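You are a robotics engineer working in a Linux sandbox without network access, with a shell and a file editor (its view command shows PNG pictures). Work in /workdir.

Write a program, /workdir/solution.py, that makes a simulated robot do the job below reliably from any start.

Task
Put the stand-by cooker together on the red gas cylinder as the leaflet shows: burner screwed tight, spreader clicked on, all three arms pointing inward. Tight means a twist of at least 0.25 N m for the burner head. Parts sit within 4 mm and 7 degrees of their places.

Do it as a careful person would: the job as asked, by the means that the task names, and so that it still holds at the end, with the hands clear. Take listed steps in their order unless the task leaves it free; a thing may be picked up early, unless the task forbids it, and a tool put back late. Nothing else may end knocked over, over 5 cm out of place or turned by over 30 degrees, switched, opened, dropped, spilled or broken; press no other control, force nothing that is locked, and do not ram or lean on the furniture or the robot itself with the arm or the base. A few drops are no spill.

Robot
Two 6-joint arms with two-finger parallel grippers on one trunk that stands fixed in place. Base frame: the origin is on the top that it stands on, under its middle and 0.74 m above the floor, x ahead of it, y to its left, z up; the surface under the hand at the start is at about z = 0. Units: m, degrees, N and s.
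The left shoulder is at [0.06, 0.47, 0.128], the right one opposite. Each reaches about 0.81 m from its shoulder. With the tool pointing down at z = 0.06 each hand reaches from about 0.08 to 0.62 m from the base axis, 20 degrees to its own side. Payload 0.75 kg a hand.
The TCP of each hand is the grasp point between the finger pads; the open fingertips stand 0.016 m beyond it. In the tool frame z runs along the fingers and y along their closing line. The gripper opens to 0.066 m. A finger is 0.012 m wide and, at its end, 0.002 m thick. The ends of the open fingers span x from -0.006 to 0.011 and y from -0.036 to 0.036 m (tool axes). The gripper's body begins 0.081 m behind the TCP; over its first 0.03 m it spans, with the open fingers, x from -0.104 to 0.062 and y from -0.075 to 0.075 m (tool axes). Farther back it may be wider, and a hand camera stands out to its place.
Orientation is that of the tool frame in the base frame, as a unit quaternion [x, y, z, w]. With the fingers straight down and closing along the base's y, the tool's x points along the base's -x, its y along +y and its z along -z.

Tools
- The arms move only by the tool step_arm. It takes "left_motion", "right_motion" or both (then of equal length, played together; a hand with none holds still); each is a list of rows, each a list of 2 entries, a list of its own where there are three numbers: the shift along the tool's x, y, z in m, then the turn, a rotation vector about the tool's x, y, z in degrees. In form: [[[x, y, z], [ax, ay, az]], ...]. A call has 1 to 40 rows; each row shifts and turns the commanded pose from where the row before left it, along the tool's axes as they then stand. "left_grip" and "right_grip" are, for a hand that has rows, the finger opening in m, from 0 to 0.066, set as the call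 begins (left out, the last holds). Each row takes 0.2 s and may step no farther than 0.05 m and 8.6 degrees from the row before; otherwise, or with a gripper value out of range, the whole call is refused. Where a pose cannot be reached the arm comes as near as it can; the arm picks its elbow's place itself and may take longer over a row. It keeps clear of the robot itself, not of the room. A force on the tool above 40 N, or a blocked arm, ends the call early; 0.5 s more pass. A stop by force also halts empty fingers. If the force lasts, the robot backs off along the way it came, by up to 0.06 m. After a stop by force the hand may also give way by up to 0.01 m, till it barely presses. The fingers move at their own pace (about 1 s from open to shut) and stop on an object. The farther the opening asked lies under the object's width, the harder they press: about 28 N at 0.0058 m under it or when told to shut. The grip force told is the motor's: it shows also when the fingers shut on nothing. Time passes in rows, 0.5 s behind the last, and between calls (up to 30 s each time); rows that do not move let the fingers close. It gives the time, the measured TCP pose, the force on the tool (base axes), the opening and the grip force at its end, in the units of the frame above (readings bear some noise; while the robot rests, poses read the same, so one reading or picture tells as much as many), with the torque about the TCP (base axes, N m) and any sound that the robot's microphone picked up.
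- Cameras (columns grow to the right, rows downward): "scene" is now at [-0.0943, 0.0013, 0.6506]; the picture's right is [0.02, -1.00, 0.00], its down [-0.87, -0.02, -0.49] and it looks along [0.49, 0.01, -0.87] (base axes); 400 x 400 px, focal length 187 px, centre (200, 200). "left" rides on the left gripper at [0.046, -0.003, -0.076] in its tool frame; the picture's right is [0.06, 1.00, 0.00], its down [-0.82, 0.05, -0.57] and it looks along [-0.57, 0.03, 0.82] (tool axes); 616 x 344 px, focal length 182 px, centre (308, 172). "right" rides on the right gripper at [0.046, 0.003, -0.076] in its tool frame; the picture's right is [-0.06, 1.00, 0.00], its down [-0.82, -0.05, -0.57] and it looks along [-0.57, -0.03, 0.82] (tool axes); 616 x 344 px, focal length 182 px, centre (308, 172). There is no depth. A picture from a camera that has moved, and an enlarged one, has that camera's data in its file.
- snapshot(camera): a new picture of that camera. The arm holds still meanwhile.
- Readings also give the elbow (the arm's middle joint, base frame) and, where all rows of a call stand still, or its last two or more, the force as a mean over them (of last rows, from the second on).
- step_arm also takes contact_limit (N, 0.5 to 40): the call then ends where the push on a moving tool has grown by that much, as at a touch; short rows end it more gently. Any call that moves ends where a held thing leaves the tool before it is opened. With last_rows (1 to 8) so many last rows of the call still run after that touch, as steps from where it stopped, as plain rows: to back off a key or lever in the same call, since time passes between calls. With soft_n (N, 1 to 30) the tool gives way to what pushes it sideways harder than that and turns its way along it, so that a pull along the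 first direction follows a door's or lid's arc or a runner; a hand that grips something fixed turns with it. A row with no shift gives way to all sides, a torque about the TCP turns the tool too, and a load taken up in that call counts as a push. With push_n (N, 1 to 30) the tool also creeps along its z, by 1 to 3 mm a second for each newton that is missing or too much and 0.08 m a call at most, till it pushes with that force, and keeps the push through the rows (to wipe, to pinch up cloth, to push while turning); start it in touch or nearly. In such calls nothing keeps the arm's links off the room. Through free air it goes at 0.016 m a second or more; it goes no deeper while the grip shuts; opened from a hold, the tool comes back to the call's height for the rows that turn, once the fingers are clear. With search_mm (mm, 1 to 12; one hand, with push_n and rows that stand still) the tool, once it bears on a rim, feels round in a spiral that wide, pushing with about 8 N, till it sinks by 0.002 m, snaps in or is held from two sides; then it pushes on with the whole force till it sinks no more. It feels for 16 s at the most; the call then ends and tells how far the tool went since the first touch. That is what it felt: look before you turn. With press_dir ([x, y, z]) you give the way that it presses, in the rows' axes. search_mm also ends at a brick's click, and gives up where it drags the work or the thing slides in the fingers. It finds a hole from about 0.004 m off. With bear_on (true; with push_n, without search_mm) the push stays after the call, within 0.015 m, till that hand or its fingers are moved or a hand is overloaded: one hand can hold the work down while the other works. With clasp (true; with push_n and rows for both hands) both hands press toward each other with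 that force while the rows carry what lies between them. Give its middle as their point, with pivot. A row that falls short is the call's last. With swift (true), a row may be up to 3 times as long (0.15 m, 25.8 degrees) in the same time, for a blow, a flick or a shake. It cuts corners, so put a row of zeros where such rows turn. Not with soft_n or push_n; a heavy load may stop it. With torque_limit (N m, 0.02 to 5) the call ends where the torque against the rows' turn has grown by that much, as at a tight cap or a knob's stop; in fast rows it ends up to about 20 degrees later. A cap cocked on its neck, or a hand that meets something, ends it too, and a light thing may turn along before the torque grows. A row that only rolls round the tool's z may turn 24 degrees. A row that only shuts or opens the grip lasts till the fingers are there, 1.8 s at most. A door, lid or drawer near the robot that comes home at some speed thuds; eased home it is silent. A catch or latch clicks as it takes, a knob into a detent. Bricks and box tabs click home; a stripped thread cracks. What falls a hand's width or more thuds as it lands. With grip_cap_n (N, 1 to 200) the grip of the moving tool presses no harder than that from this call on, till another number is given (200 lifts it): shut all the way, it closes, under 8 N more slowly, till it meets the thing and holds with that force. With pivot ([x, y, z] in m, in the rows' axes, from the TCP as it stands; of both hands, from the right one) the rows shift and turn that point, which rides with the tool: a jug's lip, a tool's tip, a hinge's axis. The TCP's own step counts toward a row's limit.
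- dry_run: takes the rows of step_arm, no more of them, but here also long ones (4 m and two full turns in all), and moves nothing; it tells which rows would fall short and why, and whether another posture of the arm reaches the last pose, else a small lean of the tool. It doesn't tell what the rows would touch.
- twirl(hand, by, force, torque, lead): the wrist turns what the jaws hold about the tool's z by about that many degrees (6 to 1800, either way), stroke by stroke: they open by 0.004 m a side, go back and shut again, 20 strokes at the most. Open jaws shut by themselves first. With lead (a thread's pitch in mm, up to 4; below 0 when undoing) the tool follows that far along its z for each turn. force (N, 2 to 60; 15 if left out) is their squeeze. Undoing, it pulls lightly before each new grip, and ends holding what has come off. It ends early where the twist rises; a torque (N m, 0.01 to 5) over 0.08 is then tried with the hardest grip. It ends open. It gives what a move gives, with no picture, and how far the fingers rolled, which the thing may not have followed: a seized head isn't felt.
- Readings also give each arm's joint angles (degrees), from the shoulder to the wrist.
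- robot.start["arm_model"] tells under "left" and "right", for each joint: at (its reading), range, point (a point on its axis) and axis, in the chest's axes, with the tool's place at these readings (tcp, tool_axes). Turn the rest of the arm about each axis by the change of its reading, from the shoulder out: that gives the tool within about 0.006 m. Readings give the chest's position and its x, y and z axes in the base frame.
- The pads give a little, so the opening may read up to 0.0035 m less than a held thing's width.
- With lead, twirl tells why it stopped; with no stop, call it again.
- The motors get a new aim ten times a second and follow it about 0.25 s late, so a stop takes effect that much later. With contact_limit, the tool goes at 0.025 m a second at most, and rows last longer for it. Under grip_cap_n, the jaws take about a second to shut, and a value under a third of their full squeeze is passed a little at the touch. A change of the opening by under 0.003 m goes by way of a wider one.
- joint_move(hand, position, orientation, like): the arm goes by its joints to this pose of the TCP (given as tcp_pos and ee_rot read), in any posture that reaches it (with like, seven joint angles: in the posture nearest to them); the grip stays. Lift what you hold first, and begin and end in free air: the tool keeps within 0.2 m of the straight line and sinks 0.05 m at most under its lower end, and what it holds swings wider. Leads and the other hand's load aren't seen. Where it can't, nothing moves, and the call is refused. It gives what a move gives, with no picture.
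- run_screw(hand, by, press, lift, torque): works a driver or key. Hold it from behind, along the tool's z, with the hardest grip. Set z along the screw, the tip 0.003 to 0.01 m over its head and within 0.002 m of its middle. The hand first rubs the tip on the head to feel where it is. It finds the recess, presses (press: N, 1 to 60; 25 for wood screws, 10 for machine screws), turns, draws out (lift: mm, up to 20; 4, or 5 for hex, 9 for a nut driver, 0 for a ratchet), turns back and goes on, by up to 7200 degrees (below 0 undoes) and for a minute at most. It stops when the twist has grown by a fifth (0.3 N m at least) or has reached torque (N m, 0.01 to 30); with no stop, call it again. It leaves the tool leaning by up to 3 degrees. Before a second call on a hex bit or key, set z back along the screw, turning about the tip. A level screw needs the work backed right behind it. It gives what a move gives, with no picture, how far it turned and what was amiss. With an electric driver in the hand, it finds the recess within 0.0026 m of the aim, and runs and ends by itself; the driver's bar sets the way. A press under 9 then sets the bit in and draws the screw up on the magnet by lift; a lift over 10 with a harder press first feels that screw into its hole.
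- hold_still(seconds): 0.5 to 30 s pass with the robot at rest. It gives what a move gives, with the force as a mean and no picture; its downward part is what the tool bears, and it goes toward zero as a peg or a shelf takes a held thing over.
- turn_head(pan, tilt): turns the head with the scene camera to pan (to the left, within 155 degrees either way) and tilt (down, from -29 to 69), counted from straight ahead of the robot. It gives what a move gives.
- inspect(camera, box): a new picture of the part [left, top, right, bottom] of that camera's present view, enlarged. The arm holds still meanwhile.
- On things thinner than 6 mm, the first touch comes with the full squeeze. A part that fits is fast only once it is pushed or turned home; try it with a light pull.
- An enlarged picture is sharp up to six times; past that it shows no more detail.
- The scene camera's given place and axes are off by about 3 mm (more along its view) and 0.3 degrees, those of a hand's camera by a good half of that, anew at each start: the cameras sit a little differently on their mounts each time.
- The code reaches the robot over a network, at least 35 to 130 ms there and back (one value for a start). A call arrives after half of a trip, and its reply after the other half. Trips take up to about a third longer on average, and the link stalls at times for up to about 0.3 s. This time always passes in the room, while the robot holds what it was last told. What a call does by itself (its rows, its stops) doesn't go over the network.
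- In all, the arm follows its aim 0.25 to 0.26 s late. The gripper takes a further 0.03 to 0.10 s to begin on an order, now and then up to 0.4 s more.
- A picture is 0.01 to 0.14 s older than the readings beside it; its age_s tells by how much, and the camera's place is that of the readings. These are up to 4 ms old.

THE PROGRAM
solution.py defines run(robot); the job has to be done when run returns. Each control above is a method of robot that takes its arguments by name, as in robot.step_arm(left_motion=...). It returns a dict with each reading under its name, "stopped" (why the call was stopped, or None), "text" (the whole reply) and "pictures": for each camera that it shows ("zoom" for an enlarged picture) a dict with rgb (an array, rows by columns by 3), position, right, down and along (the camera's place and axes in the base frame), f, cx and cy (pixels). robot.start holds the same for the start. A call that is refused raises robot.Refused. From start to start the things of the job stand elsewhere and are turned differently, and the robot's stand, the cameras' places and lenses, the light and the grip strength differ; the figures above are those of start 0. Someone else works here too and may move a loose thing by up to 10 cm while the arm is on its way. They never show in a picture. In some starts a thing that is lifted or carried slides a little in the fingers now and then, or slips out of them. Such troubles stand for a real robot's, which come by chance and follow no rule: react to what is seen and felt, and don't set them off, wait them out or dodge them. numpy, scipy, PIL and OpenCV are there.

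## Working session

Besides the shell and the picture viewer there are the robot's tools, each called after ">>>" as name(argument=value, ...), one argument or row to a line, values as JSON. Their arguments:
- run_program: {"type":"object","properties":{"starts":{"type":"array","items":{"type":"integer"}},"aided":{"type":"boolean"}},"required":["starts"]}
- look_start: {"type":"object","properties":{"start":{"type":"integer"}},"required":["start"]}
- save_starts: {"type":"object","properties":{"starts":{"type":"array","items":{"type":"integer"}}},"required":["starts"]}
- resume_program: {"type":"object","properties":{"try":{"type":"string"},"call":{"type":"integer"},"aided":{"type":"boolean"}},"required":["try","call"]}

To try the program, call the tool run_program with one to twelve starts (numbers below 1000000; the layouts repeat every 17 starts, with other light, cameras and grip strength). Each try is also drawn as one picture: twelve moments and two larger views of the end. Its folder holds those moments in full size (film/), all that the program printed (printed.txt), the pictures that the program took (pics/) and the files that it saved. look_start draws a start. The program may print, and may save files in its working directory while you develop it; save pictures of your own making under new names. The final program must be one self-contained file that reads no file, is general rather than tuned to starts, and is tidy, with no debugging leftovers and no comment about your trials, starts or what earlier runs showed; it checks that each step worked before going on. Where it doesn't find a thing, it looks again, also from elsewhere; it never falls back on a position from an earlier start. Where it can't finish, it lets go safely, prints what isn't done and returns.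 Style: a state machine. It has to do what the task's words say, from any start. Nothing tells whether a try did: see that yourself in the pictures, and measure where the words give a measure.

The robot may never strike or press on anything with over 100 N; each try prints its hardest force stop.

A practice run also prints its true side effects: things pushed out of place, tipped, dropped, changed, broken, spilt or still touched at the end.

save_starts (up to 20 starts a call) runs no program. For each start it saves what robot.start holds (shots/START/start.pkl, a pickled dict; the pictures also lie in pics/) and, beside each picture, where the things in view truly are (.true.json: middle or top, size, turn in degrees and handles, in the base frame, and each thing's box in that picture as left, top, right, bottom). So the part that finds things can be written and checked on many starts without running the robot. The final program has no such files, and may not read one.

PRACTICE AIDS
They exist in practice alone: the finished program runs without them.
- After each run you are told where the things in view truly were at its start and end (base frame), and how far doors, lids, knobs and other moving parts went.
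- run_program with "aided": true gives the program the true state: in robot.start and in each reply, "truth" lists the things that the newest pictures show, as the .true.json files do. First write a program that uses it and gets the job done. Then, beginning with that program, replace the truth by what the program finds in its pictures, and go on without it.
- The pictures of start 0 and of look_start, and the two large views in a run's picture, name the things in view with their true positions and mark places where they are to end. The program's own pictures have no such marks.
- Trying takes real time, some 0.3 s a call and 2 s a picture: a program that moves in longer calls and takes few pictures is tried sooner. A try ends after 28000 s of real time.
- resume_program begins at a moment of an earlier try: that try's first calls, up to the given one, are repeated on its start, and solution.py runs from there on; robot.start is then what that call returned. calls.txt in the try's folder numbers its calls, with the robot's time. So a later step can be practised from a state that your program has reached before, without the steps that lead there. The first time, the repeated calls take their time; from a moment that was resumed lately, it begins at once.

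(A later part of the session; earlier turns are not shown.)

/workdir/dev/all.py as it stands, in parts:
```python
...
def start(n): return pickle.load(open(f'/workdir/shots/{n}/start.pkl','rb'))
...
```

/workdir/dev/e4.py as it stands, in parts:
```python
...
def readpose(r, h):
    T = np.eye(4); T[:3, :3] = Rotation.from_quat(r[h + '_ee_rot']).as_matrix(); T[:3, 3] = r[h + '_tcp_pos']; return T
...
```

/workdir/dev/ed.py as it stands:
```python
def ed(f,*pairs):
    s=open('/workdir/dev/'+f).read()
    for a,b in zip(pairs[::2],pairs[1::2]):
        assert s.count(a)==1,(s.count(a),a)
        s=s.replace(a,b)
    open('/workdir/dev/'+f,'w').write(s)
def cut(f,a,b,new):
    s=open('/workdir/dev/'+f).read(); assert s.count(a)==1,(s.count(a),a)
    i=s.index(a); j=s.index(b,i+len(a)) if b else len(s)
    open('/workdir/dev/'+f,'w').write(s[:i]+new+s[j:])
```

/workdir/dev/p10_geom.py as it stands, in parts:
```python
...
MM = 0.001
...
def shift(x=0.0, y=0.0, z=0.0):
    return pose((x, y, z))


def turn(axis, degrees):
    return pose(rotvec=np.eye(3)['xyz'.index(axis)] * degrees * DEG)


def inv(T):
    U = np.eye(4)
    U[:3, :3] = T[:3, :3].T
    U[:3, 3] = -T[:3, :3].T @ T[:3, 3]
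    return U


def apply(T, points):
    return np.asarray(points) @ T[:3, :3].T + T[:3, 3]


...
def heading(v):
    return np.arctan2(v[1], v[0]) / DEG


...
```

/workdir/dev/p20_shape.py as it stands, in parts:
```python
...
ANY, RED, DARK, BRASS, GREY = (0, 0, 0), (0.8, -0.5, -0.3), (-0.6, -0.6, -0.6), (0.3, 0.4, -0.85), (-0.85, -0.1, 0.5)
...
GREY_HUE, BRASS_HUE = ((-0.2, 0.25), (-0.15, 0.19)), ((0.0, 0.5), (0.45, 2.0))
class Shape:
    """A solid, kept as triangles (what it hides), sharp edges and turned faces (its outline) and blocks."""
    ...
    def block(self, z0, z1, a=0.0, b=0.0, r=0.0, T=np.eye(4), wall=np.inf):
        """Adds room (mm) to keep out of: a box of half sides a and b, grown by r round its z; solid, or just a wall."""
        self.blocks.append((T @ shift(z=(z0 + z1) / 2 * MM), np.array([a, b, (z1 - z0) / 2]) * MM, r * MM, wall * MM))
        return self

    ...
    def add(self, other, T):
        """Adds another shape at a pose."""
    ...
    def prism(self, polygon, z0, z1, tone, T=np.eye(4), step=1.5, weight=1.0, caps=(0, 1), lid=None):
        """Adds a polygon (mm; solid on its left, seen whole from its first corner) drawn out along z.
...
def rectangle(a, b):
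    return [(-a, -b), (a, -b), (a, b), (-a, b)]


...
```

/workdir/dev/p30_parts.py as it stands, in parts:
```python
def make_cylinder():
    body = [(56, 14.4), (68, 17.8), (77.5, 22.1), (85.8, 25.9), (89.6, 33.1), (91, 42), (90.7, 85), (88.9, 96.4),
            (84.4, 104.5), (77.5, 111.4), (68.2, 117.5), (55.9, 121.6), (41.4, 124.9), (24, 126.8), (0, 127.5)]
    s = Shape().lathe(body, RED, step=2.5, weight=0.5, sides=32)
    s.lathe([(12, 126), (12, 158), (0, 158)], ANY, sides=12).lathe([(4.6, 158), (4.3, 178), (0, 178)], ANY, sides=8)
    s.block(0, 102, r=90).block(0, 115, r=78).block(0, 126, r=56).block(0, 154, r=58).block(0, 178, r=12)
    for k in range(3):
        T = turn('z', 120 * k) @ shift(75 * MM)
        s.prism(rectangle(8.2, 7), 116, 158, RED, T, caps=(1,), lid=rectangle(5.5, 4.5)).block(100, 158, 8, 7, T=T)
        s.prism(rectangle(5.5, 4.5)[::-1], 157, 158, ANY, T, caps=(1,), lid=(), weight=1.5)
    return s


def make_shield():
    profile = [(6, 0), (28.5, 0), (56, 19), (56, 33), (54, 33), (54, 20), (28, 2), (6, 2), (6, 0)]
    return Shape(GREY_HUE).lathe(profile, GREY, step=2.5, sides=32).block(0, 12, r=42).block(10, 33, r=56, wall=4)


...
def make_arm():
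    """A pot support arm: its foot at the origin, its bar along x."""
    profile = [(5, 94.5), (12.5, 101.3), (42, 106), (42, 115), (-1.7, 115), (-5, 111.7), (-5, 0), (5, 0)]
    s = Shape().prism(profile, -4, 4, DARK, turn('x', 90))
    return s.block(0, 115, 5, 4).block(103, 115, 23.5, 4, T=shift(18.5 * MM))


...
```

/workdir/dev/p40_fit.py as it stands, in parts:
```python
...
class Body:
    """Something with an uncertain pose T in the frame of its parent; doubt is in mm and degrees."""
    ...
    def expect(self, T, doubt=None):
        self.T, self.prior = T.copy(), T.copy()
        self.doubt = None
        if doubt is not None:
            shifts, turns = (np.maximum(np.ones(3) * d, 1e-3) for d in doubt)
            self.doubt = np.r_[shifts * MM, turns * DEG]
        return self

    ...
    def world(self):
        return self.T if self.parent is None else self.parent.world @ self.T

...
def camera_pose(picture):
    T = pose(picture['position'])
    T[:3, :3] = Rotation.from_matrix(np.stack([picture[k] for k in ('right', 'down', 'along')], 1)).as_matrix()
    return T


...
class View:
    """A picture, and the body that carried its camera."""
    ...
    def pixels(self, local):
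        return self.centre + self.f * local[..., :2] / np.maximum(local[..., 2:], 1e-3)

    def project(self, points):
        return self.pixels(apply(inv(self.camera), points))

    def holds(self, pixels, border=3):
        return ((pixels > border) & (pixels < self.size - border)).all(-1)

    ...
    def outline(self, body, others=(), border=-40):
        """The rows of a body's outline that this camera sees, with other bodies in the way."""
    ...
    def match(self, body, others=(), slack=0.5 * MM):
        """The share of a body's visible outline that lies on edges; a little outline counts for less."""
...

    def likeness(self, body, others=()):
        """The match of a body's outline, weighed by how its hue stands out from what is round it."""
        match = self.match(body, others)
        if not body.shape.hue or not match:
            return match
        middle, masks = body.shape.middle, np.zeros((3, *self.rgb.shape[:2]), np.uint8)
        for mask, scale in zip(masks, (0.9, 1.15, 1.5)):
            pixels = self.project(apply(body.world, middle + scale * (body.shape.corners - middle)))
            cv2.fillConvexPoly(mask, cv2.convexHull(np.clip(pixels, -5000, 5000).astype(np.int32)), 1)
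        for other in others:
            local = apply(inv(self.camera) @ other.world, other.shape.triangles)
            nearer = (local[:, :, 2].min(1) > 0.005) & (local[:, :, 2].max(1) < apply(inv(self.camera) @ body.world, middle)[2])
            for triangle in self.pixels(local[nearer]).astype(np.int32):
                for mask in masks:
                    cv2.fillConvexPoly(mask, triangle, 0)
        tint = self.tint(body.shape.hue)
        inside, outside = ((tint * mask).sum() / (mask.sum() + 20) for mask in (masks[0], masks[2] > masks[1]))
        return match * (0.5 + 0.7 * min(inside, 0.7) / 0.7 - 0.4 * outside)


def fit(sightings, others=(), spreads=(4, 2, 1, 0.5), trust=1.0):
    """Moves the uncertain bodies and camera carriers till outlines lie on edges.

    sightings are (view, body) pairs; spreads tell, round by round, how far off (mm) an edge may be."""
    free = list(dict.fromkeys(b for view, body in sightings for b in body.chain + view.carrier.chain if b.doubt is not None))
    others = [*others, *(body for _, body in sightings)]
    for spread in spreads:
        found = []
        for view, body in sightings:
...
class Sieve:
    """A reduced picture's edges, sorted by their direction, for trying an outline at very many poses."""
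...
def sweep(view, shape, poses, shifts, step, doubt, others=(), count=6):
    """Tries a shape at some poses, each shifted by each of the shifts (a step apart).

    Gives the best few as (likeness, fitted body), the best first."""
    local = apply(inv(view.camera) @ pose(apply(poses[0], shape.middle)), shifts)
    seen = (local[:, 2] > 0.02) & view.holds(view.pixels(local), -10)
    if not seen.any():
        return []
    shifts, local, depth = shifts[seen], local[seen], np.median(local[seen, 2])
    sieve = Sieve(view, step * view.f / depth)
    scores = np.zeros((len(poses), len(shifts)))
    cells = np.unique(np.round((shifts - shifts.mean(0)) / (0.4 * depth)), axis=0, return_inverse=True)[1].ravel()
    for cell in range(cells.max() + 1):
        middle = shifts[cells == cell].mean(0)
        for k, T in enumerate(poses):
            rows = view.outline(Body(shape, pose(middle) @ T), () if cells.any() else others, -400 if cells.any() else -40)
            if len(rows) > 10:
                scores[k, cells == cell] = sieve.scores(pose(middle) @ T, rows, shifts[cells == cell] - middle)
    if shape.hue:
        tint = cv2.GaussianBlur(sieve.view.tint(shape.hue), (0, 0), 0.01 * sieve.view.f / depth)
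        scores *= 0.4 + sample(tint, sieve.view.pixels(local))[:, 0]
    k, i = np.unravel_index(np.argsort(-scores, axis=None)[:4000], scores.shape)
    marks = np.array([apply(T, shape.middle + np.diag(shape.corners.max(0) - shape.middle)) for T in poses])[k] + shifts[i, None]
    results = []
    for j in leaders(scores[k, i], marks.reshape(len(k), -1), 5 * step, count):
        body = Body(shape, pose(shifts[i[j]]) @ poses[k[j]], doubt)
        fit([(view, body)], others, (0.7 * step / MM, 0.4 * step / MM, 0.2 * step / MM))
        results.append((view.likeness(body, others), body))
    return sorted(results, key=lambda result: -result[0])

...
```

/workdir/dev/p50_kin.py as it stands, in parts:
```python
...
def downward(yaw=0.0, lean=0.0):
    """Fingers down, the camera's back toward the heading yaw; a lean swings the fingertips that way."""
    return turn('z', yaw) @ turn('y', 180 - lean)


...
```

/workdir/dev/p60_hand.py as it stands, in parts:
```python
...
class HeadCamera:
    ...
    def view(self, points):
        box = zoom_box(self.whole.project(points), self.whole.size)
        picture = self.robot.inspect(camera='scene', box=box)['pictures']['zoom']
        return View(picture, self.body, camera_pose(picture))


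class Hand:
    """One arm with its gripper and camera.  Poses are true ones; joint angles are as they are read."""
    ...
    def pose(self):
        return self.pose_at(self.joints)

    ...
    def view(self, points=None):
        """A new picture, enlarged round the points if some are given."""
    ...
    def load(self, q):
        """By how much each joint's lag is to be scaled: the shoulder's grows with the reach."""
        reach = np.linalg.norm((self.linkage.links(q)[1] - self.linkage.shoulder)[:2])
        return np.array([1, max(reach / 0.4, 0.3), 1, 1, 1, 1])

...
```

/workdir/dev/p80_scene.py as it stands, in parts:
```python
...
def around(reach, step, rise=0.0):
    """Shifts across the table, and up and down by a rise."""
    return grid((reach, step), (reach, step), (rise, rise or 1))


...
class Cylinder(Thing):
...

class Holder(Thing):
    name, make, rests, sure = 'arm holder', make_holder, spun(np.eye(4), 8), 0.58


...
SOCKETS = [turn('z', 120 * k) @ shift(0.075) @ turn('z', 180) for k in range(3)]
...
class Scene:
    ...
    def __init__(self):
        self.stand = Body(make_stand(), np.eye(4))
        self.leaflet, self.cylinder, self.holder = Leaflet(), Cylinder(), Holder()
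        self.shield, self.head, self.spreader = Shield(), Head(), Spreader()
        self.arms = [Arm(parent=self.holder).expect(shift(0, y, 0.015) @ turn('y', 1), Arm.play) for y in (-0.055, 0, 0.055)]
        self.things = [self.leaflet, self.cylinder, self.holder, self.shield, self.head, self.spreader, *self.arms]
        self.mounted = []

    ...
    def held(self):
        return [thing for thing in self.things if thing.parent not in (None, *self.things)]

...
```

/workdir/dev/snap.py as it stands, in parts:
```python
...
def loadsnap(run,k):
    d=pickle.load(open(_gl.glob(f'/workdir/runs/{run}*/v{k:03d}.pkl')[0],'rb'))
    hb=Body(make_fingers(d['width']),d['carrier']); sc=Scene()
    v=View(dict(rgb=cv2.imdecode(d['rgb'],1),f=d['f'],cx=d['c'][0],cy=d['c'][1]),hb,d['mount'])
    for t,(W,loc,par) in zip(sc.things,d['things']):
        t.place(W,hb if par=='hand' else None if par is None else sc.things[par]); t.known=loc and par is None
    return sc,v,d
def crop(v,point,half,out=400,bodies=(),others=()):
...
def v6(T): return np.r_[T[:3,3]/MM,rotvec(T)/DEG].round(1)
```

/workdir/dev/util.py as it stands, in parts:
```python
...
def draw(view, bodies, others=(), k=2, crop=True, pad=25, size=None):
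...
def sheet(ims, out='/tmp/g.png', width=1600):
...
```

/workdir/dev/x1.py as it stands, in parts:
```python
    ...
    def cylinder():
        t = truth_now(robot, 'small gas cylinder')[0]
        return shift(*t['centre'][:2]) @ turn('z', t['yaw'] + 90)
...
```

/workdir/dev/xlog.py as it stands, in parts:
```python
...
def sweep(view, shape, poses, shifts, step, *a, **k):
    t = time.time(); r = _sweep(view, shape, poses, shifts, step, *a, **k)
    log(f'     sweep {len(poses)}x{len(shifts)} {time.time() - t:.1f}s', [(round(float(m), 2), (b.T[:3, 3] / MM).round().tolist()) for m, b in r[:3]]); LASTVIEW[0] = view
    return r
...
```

View /tmp/g.png

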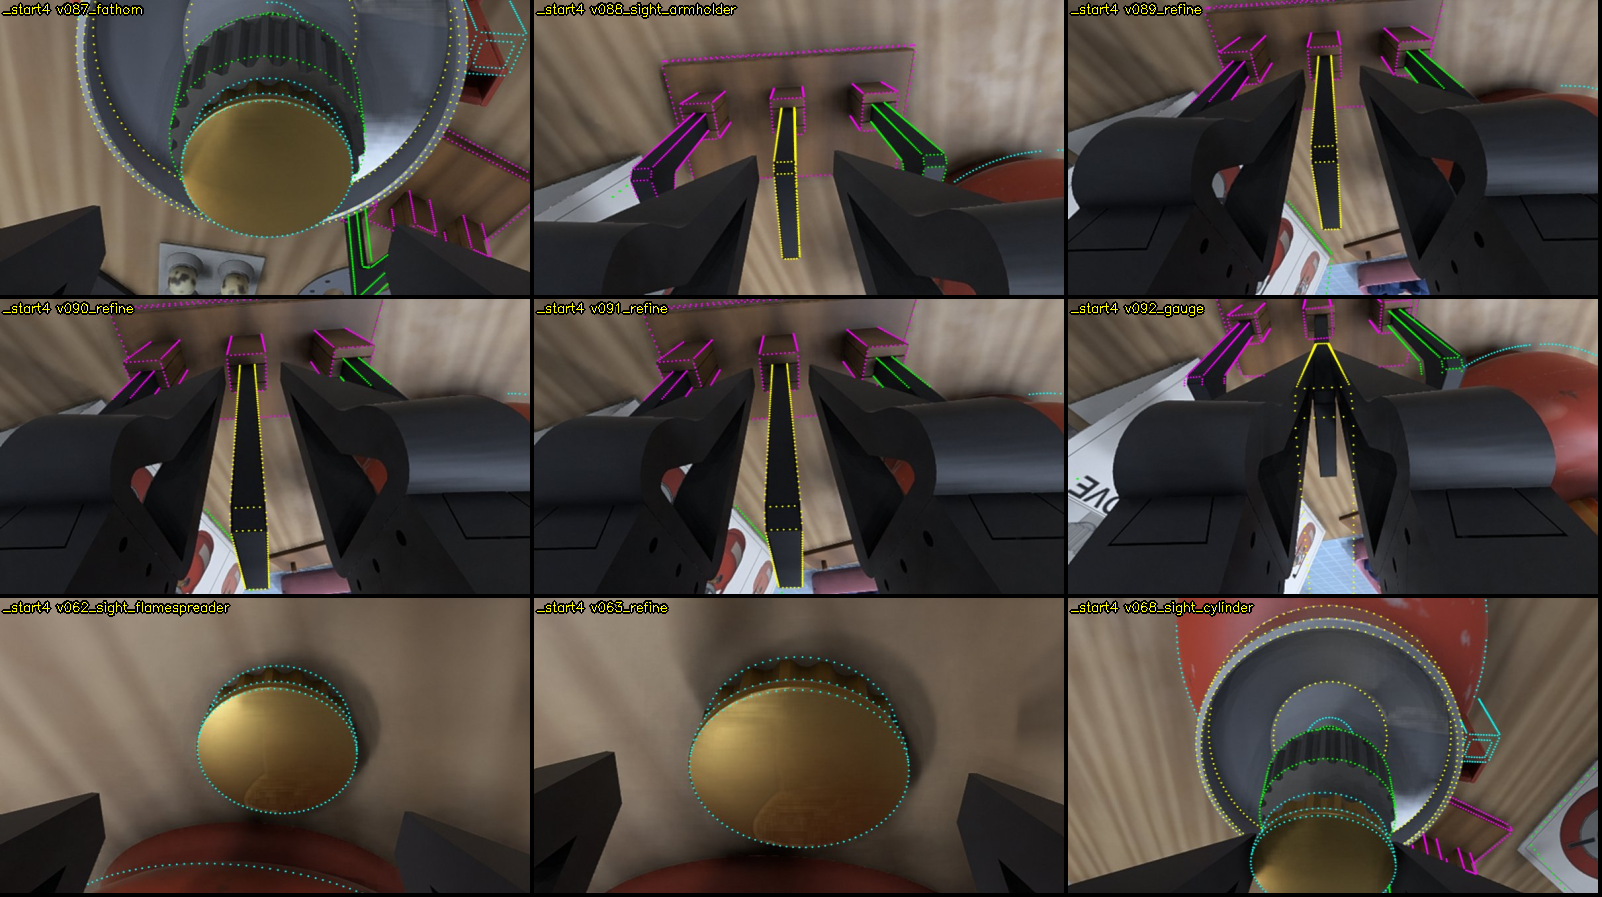

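```bash
cd /workdir; cat dev/snap.py dev/all.py; sed -n 40,70p dev/util.py; grep -B4 'spot cylinder' runs/029_start4/log.txt | grep -E 'sweep|spot cyl' | cut -c1-150; for s in 0 1 5 6 2; do grep -B1 'spot cylinder' runs/029_start$s/log.txt | grep sweep | cut -c1-40 | tr '\n' ' '; echo; done | sed -E 's/ +/ /g; s/sweep [0-9x]+ [0-9.]+s//g'
```

```text
from all import *
import glob as _gl
def loadsnap(run,k):
    d=pickle.load(open(_gl.glob(f'/workdir/runs/{run}*/v{k:03d}.pkl')[0],'rb'))
    hb=Body(make_fingers(d['width']),d['carrier']); sc=Scene()
    v=View(dict(rgb=cv2.imdecode(d['rgb'],1),f=d['f'],cx=d['c'][0],cy=d['c'][1]),hb,d['mount'])
    for t,(W,loc,par) in zip(sc.things,d['things']):
        t.place(W,hb if par=='hand' else None if par is None else sc.things[par]); t.known=loc and par is None
    return sc,v,d
def crop(v,point,half,out=400,bodies=(),others=()):
    c=v.project(np.array([point]))[0]; r=half*v.f/apply(inv(v.camera),point)[2]; k=out/(2*r)
    M=np.array([[k,0,out/2-k*(c[0]-.5)-.5],[0,k,out/2-k*(c[1]-.5)-.5]]); im=cv2.warpAffine(v.rgb,M,(out,out),flags=cv2.INTER_CUBIC)
    im=np.clip((im/255.)**.75*255,0,255).astype(np.uint8)
    for i,b in enumerate(bodies):
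        for p in v.marks(b.world,v.outline(b,[*bodies,*others,v.carrier]))[0]:
            q=(p-c)*k+out/2-.5
            if np.abs(q).max()<1e4: cv2.circle(im,(int(q[0]*16),int(q[1]*16)),18,[(0,255,0),(0,255,255),(255,0,255),(255,255,0)][i%4],-1,cv2.LINE_AA,4)
    return im
def v6(T): return np.r_[T[:3,3]/MM,rotvec(T)/DEG].round(1)
import sys; sys.path.insert(0,'/workdir/dev')
from util import *
from util import grid as gridpic
import glob as _g
for _f in sorted(_g.glob('/workdir/dev/p[0-9]*_*.py')): exec(compile(open(_f).read(),_f,'exec'))
def readpose(r, h):
    T = np.eye(4); T[:3, :3] = Rotation.from_quat(r[h + '_ee_rot']).as_matrix(); T[:3, 3] = r[h + '_tcp_pos']; return T
def start(n): return pickle.load(open(f'/workdir/shots/{n}/start.pkl','rb'))
def tune(make,D,keys,S,sweeps=4,delta=0.5,others=lambda v:(),spreads=(1,.5)):
    for it in range(sweeps):
        for v,b,w in S: b.shape=make(D,b)
        for v,b,w in S: fit([(v,b)],others(v),spreads=spreads)
        def sc(D):
            t=0;n=0
            for v,b,w in S:
                b.shape=make(D,b); rows=v.outline(b,others(v)); px,nr,dp=v.marks(b.world,rows)
                o,c=v.edges_near(px,nr,rows[:,6:9],4.)
                wt=rows[:,9]*v.holds(px)
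                t+=w*((c*np.exp(-.5*(o/np.hypot(.8,.3*MM*v.f/dp)[:,None])**2)).max(1)@wt)/wt.sum(); n+=w
            return t/n
        s0=sc(D)
        for k in keys:
            d=delta
            a,c=sc({**D,k:D[k]-d}),sc({**D,k:D[k]+d})
            den=a+c-2*s0
            x=np.clip((a-c)/(2*den),-2,2) if den<0 else 2*np.sign(c-a)
            s1=sc({**D,k:D[k]+x*d})
            if s1>s0: D[k]+=x*d; s0=s1
        print(round(s0,4),{k:round(float(D[k]),2) for k in keys},flush=True)
    for v,b,w in S: b.shape=make(D,b)
    return c
def sheet(ims, out='/tmp/g.png', width=1600):
    rows = [[]]
    for im in ims:
        if rows[-1] and sum(i.shape[1] + 4 for i in rows[-1]) + im.shape[1] > width: rows.append([])
        rows[-1].append(im)
    H = sum(max(i.shape[0] for i in r) + 4 for r in rows); Wd = max(sum(i.shape[1] + 4 for i in r) for r in rows)
    W = np.zeros((H, Wd, 3), np.uint8); y = 0
    for r in rows:
        x = 0
        for im in r: W[y:y + im.shape[0], x:x + im.shape[1]] = im; x += im.shape[1] + 4
        y += max(i.shape[0] for i in r) + 4
    Image.fromarray(W).save(out)
def label(im, s):
    im = np.ascontiguousarray(im)
    cv2.putText(im, s, (3, 13), 0, 0.42, (0, 0, 0), 3); cv2.putText(im, s, (3, 13), 0, 0.42, (255, 255, 0), 1); return im
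     sweep 24x16720 6.2s [(0.29, [502.0, 82.0, 0.0]), (0.27, [491.0, 58.0, -0.0]), (0.27, [490.0, 82.0, -0.0])]
     sweep 24x289 1.8s [(0.25, [502.0, 83.0, -0.0]), (0.24, [512.0, 81.0, -0.0]), (0.23, [503.0, 80.0, -0.0])]
     sweep 24x16720 7.7s [(0.48, [223.0, -39.0, -0.0]), (0.29, [224.0, -38.0, 0.0]), (0.24, [210.0, -26.0, -0.0])]
     sweep 24x289 2.2s [(0.56, [219.0, -38.0, 0.0]), (0.51, [227.0, -39.0, -0.0]), (0.35, [222.0, -41.0, -0.0])]
  spot cylinder True [218.8 -38.4   0.    0.    1.2   8.4]
     sweep 24x289 1.5s [(0.5, [219.0, -40.0, 0.0]), (0.49, [227.0, -42.0, -0.0]), (0.43, [219.0, -40.0, 0.0])]
     sweep 24x15858 6.9s [(0.22, [391.0, 88.0, -0.0]), (0.22, [391.0, 87.0, 0.0]), (0.2, [363.0, 84.0, 0.0])]
     sweep 24x15858 7.0s [(0.56, [227.0, -42.0, 0.0]), (0.49, [227.0, -42.0, 0.0]), (0.48, [222.0, -43.0, -0.0])]
     sweep 24x289 2.1s [(0.48, [227.0, -42.0, 0.0]), (0.46, [218.0, -41.0, 0.0]), (0.43, [227.0, -41.0, 0.0])]
  spot cylinder False [220.7 -42.5   1.4   0.1   0.6   6.2]
     sweep 11x81 0.3s [(0.59, [510.0, -9.0, -0.0]), (0.54, [510.0, -28.0, -0.0]), (0.51, [510.0, 12.0, 0.0])]
     sweep 24x289 1.8s [(0.55, [229.0, -57.0, 0.0]), (0.51, [228.0, -58.0, 0.0]), (0.5, [229.0, -57.0, 0.0])]
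  spot cylinder True [229.1 -57.    0.   -0.4  -0.5  -1.2]
     sweep 11x81 0.3s [(0.58, [510.0, -9.0, -0.0]), (0.54, [510.0, -28.0, -0.0]), (0.51, [510.0, 12.0, 0.0])]
     sweep 24x289 2.1s [(0.55, [230.0, -56.0, 0.0]), (0.5, [229.0, -57.0, 0.0]), (0.49, [225.0, -59.0, 0.0])]
  spot cylinder True [229.8 -55.9   0.   -0.1  -0.7  -0.9]
  [(0.69, [320.0, 4  [(0.54, [319.0, 4  [(0.54, [319.0, 4 
  [(0.62, [351.0, 1  [(0.55, [365.0, 1  [(0.59, [375.0, 1  [(0.55, [373.0, 1 
  [(0.55, [293.0, 6  [(0.52, [292.0, 6  [(0.51, [293.0, 5  [(0.53, [294.0, 6 
  [(0.54, [289.0, -  [(0.52, [292.0, -  [(0.49, [290.0, -  [(0.54, [292.0, -  [(0.52, [294.0, - 
  [(0.55, [300.0, 8  [(0.53, [303.0, 7  [(0.53, [303.0, 7 
```

```bash
cd /workdir/dev; grep -n -E 'inspect|turn_head|snapshot' ../runs/029_start4/calls.txt | head -12 | cut -c1-120; ls ../runs/029_start4/pics | head -30 | tr '\n' ' '; cat > t1.py <<'E'
from snap import *
ims=[]
for f,xy,yaw in (('../runs/029_start4/pics/'+sys.argv[1]+'_zoom',(.224,-.033),8),):
    p=load(f); v=View(p,Body(Shape(),np.eye(4)),camera_pose(p))
    for doubt in (((4,4,0),(.3,.3,3)),((4,4,4),(.3,.3,3)),((4,4,6),(1,1,3))):
        c=Cylinder(shift(*xy)@turn('z',yaw))
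        r=sweep(v,c.shape,[shift(*xy)@R for R in c.rests],around(.02,.0025),.0025,doubt)
        print([(round(m,2),v6(b.T).tolist()) for m,b in r[:2]])
        ims.append(draw(v,[r[0][1]],size=(520,620)))
sheet(ims)
E
```

```text
5:5 10.5 s turn_head
6:6 10.6 s snapshot
7:7 10.7 s inspect
8:8 10.8 s inspect
9:9 11.4 s inspect
10:10 14.4 s inspect
11:11 18.2 s inspect
12:12 22.5 s inspect
13:13 24.8 s inspect
14:14 27.4 s inspect
15:15 28.2 s inspect
16:16 30.7 s inspect
000_left.json 000_left.png 000_right.json 000_right.png 000_scene.json 000_scene.png 007_scene.json 007_scene.png 008_zoom.json 008_zoom.png 009_zoom.json 009_zoom.png 010_zoom.json 010_zoom.png 011_zoom.json 011_zoom.png 012_zoom.json 012_zoom.png 014_zoom.json 014_zoom.png 015_zoom.json 015_zoom.png 017_zoom.json 017_zoom.png 018_zoom.json 018_zoom.png 019_zoom.json 019_zoom.png 021_zoom.json 021_zoom.png 
```

```bash
cd /workdir/dev; python3 t1.py 012
```

```text
[(np.float64(0.56), [219.0, -38.3, 0.0, 0.0, 1.1, 8.3]), (np.float64(0.44), [226.9, -38.0, -0.0, -0.3, -0.8, 6.8])]
[(np.float64(0.79), [229.3, -39.6, -11.5, -0.3, 0.0, 8.2]), (np.float64(0.78), [229.0, -39.5, -11.2, -0.3, 0.1, 8.0])]
[(np.float64(0.79), [229.3, -39.6, -11.6, -0.4, 0.0, 8.1]), (np.float64(0.77), [229.0, -39.5, -11.4, -0.3, 0.2, 8.0])]
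```

View /tmp/g.png

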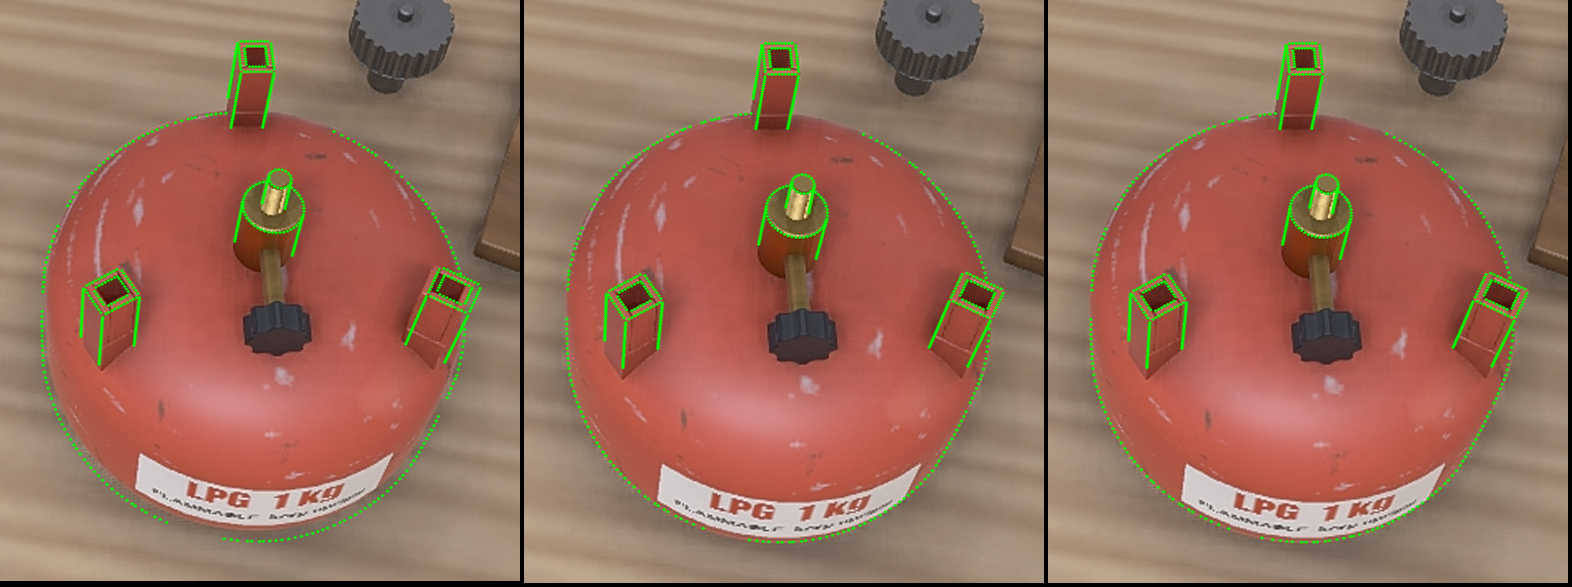

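```bash
cd /workdir/dev; cat > t1.py <<'E'
from snap import *
ims=[]
sc,v,d=loadsnap('029_start4',92); part=sc.held[0]; g=d['grasp']
for T in (pose((.0004,0,-.0009),(0,.01,0)),):
    part.expect(T@inv(g)); print(v.match(part,[v.carrier]))
    ims.append(crop(v,apply(part.world,[0,0,.05]),.05,780,[]))
    ims.append(crop(v,apply(part.world,[0,0,.05]),.05,780,[part,v.carrier]))
sheet(ims)
h=Hand.__new__(Hand)
p=start(0); mount=inv(readpose(p,'left'))@camera_pose(p['pictures']['left'])
V=View(p['pictures']['left'],Body(None,np.eye(4)),mount)
for hgt in (.06,.066,.072):
  print(hgt,[(l,V.project(apply(inv(shift(z=hgt)@downward(0,l)),[[0,0,-.008]]))[0,1].round()) for l in (0,10,20,30,35,40,42,50,57)])
E
python3 t1.py
```

```text
0.41339657428691917
0.06 [(0, np.float64(116.0)), (10, np.float64(100.0)), (20, np.float64(85.0)), (30, np.float64(68.0)), (35, np.float64(59.0)), (40, np.float64(50.0)), (42, np.float64(47.0)), (50, np.float64(31.0)), (57, np.float64(18.0))]
0.066 [(0, np.float64(113.0)), (10, np.float64(97.0)), (20, np.float64(80.0)), (30, np.float64(62.0)), (35, np.float64(52.0)), (40, np.float64(42.0)), (42, np.float64(38.0)), (50, np.float64(21.0)), (57, np.float64(5.0))]
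0.072 [(0, np.float64(111.0)), (10, np.float64(94.0)), (20, np.float64(76.0)), (30, np.float64(56.0)), (35, np.float64(46.0)), (40, np.float64(35.0)), (42, np.float64(30.0)), (50, np.float64(10.0)), (57, np.float64(-8.0))]
```

View /tmp/g.png

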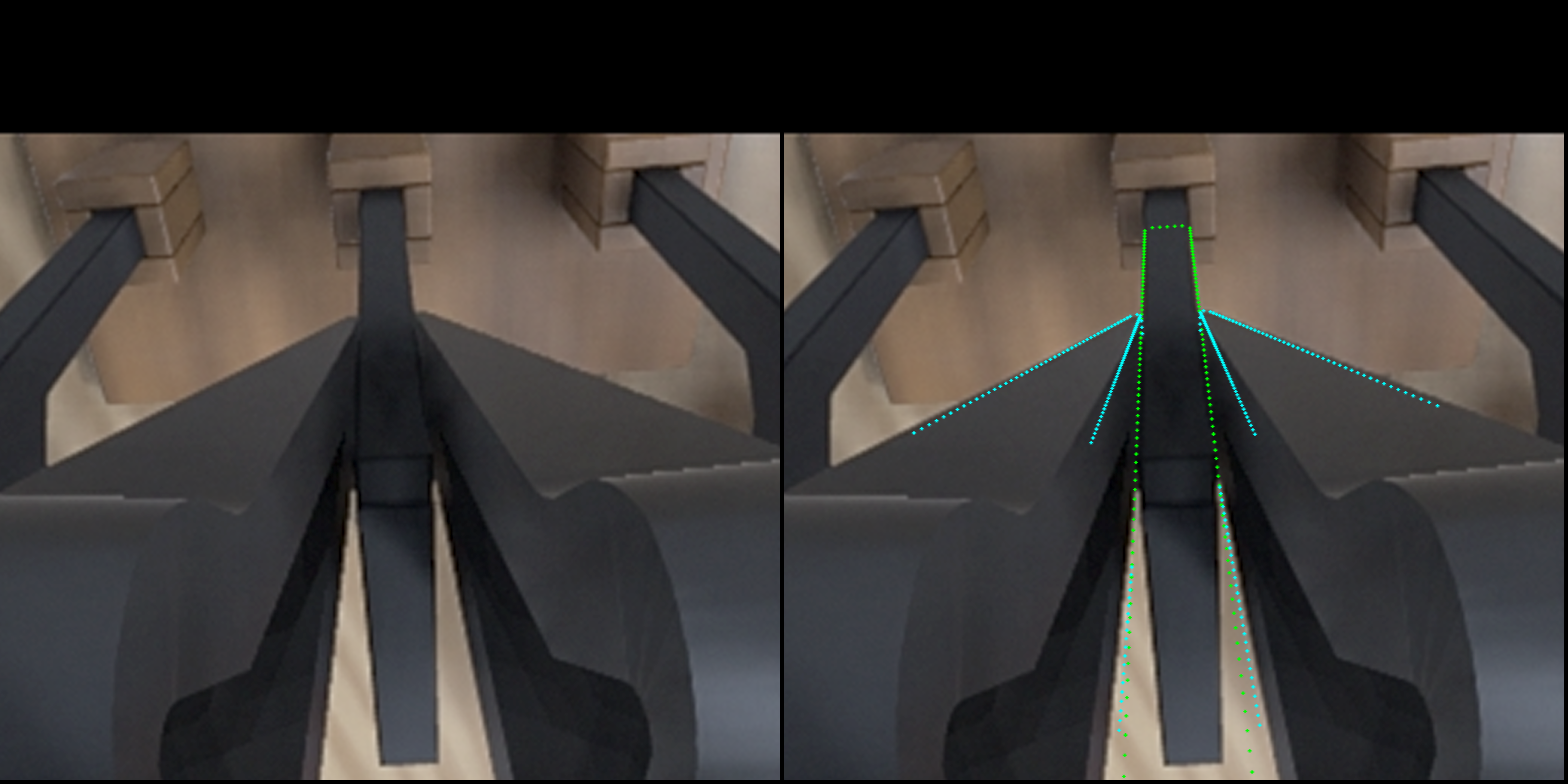

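```bash
cd /workdir/dev; python3 - <<'E'
from ed import *
cut('p30_parts.py',"    s.block(0, 102, r=90)","def make_shield",'''    return s.block(0, 102, r=90).block(0, 115, r=78).block(0, 126, r=56).block(0, 154, r=58).block(0, 178, r=12)


def make_socket():
    s = Shape().prism(rectangle(8.2, 7), 116, 158, RED, caps=(1,), lid=rectangle(5.5, 4.5)).block(100, 158, 8, 7)
    return s.prism(rectangle(5.5, 4.5)[::-1], 157, 158, ANY, caps=(1,), lid=(), weight=1.5)


''')
ed('p30_parts.py',"s = Shape().prism(profile, -4, 4, DARK, turn('x', 90))","s = Shape(GREY_HUE).prism(profile, -4, 4, DARK, turn('x', 90))")
cut('p40_fit.py',"    def likeness(","def fit(",'''    def cover(self, body, nearer_than=np.inf):
        """The pixels that a body covers."""
        mask, local = np.zeros(self.rgb.shape[:2], np.uint8), apply(inv(self.camera) @ body.world, body.shape.triangles)
        depths = local[:, :, 2]
        for triangle in self.pixels(local[(depths.min(1) > 0.005) & (depths.max(1) < nearer_than)]).astype(np.int32):
            cv2.fillConvexPoly(mask, triangle, 1)
        return mask

    def likeness(self, body, others=()):
        """The match of a body's outline, weighed by how its hue stands out from what is round it."""
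        match = self.match(body, others)
        if not body.shape.hue or not match:
            return match
        depth = apply(inv(self.camera) @ body.world, body.shape.middle)[2]
        inside = self.cover(body)
        away = cv2.distanceTransform(1 - inside, cv2.DIST_L2, 3) * depth / self.f
        outside = (away > 2 * MM) & (away < 10 * MM)
        for other in others:
            inside = inside & (1 - self.cover(other, depth))
            outside = outside & (1 - self.cover(other))
        tint = self.tint(body.shape.hue)
        within, without = ((tint * mask).sum() / (mask.sum() + 20) for mask in (inside, outside))
        return match * (0.5 + 0.7 * min(within / 0.75, 1) - 0.4 * without)


''')
cut('p40_fit.py',"    local = apply(inv(view.camera) @ pose(apply(poses[0], shape.middle)), shifts)\n","    if shape.hue:",'''    local = apply(inv(view.camera) @ pose(apply(poses[0], shape.middle)), shifts)
    wide = np.ptp(shifts, axis=0).max() > 0.2
    if wide:
        seen = (local[:, 2] > 0.02) & view.holds(view.pixels(local), -10)
        shifts, local = shifts[seen], local[seen]
    if not len(shifts):
        return []
    depth = max(np.median(local[:, 2]), 0.06)
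    sieve = Sieve(view, step * view.f / depth)
    scores = np.zeros((len(poses), len(shifts)))
    cells = np.unique(np.round(wide * (shifts - shifts.mean(0)) / (0.4 * depth)), axis=0, return_inverse=True)[1].ravel()
    for cell in range(cells.max() + 1):
        middle = shifts[cells == cell].mean(0)
        for k, T in enumerate(poses):
            rows = view.outline(Body(shape, pose(middle) @ T), () if wide else others, -400 if wide else -40)
            if len(rows) > 10:
                scores[k, cells == cell] = sieve.scores(pose(middle) @ T, rows, shifts[cells == cell] - middle)
''')
ed('p40_fit.py',"    if shape.hue:\n        tint = cv2.GaussianBlur(sieve","    if shape.hue and wide:\n        tint = cv2.GaussianBlur(sieve")
ed('p80_scene.py',"class Holder(Thing):","class Socket(Thing):\n    name, make = 'socket', make_socket\n\n\nclass Holder(Thing):",
"        self.things = [self.leaflet, self.cylinder, self.holder, self.shield, self.head, self.spreader, *self.arms]\n",
"        self.sockets = [Socket(T, self.cylinder) for T in SOCKETS]\n        self.things = [self.leaflet, self.cylinder, self.holder, self.shield, self.head, self.spreader, *self.arms, *self.sockets]\n")
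E
cat > t1.py <<'E'
from snap import *
import re
def swivel(sc,view,reach=30):
    cyl=sc.cylinder; shape=Shape()
    riders=sc.sockets+[a for a in sc.arms if a.parent is cyl]
    for m in riders: shape.add(m.shape,m.T)
    others=[view.carrier,*[t for t in sc.things if t not in riders and (t.located or t in sc.held)]]
    poses=[cyl.world@turn('z',a) for a in np.arange(-reach,reach+.1,1)]
    return sweep(view,shape,poses,around(.001,.001),.0015,(0.7,(.1,.1,1)),others,4)
import time
for run,ids in (('029_start0',(47,57,64,66,71,77,79,87)),('029_start4',(68,86)),('028',(28,34,36,43,49,51,65,67)),('029_start1',(137,138,140))):
  for k in ids:
    sc,v,d=loadsnap(run,k); t=time.time(); r=swivel(sc,v)
    oth=[v.carrier,*[t for t in sc.things if (t.located or t in sc.held)]]
    print(run,k,round(heading(sc.cylinder.T[:3,0]),1),[round(float(v.match(s,oth)),2) for s in sc.sockets],[(round(float(m),2),round(float(heading(b.T[:3,0])),1)) for m,b in r],round(time.time()-t,1))
E
python3 t1.py
```

```text
029_start0 47 4.0 [0.3, 0.19, 0.16] [(0.71, -1.1), (0.33, 3.9), (0.24, 7.9), (0.23, -10.1)] 1.4
029_start0 57 7.7 [0.39, 0.23, 0.27] [(0.71, -0.9), (0.7, -0.9), (0.31, 7.9), (0.26, -9.5)] 1.1
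029_start0 64 8.6 [0.0, 0.06, 0.25] [(0.73, 1.7), (0.72, -1.0), (0.31, 12.6), (0.24, 7.4)] 1.1
029_start0 66 8.6 [0.0, 0.0, 0.34] [(0.88, -0.1), (0.88, -1.9), (0.36, 10.2), (0.04, 18.6)] 0.4
029_start0 71 8.4 [0.0, 0.0, 0.32] [(0.45, 10.2), (0.43, -0.9), (0.43, 6.3), (0.24, 15.9)] 1.6
029_start0 77 8.5 [0.0, 0.54, 0.0] [(0.63, -0.6), (0.51, 2.5), (0.5, -4.2), (0.48, -9.1)] 0.6
029_start0 79 8.4 [0.0, 0.48, 0.0] [(0.91, 2.1), (0.87, -0.3), (0.87, -2.6), (0.75, 6.1)] 0.3
029_start0 87 9.6 [0.0, 0.47, 0.0] [(0.28, -0.8), (0.28, 0.4), (0.23, 11.5), (0.22, -9.3)] 1.8
029_start4 68 7.2 [0.17, 0.0, 0.0] [(0.86, -1.6), (0.26, -22.8), (0.22, 6.6), (0.21, 7.8)] 1.0
029_start4 86 7.5 [0.23, 0.0, 0.0] [(0.85, -1.3), (0.37, 1.4), (0.25, 6.6), (0.17, 19.2)] 1.0
028 28 -0.9 [0.8, 0.65, 0.49] [(0.71, -0.9), (0.26, -5.0), (0.25, -9.9), (0.2, 8.7)] 1.1
028 34 -0.8 [0.0, 0.61, 0.7] [(0.8, -0.8), (0.33, 7.5), (0.31, 9.6), (0.23, -10.5)] 1.5
028 36 -0.7 [0.0, 0.0, 0.79] [(0.83, 0.3), (0.82, -1.2), (0.3, 9.2), (0.22, -12.7)] 0.5
028 43 -0.8 [0.25, 0.34, 0.72] [(0.72, -0.8), (0.21, -6.3), (0.2, 12.0), (0.18, 7.7)] 2.0
028 49 -0.6 [0.0, 0.53, 0.0] [(0.53, -0.7), (0.29, -9.7), (0.24, -13.9), (0.23, 9.6)] 1.1
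028 51 -0.6 [0.0, 0.84, 0.0] [(0.87, -0.9), (0.36, -13.0), (0.27, 10.1), (0.06, 19.2)] 0.4
028 65 -0.9 [0.77, 0.0, 0.0] [(0.75, -0.7), (0.65, -5.0), (0.4, -8.5), (0.4, 5.3)] 0.7
028 67 -1.0 [0.86, 0.0, 0.0] [(0.88, -0.6), (0.82, -2.5), (0.74, 1.0), (0.49, -7.6)] 0.3
029_start1 137 2.3 [0.0, 0.3, 0.0] [(0.54, 1.9), (0.48, 3.0), (0.27, 13.8), (0.2, 25.0)] 1.2
029_start1 138 2.3 [0.0, 0.81, 0.0] [(0.78, 2.2), (0.67, 0.0), (0.56, 6.8), (0.43, 11.3)] 1.0
029_start1 140 2.2 [0.0, 0.8, 0.0] [(0.83, 1.7), (0.77, -0.2), (0.58, 12.7), (0.52, 7.5)] 0.4
```

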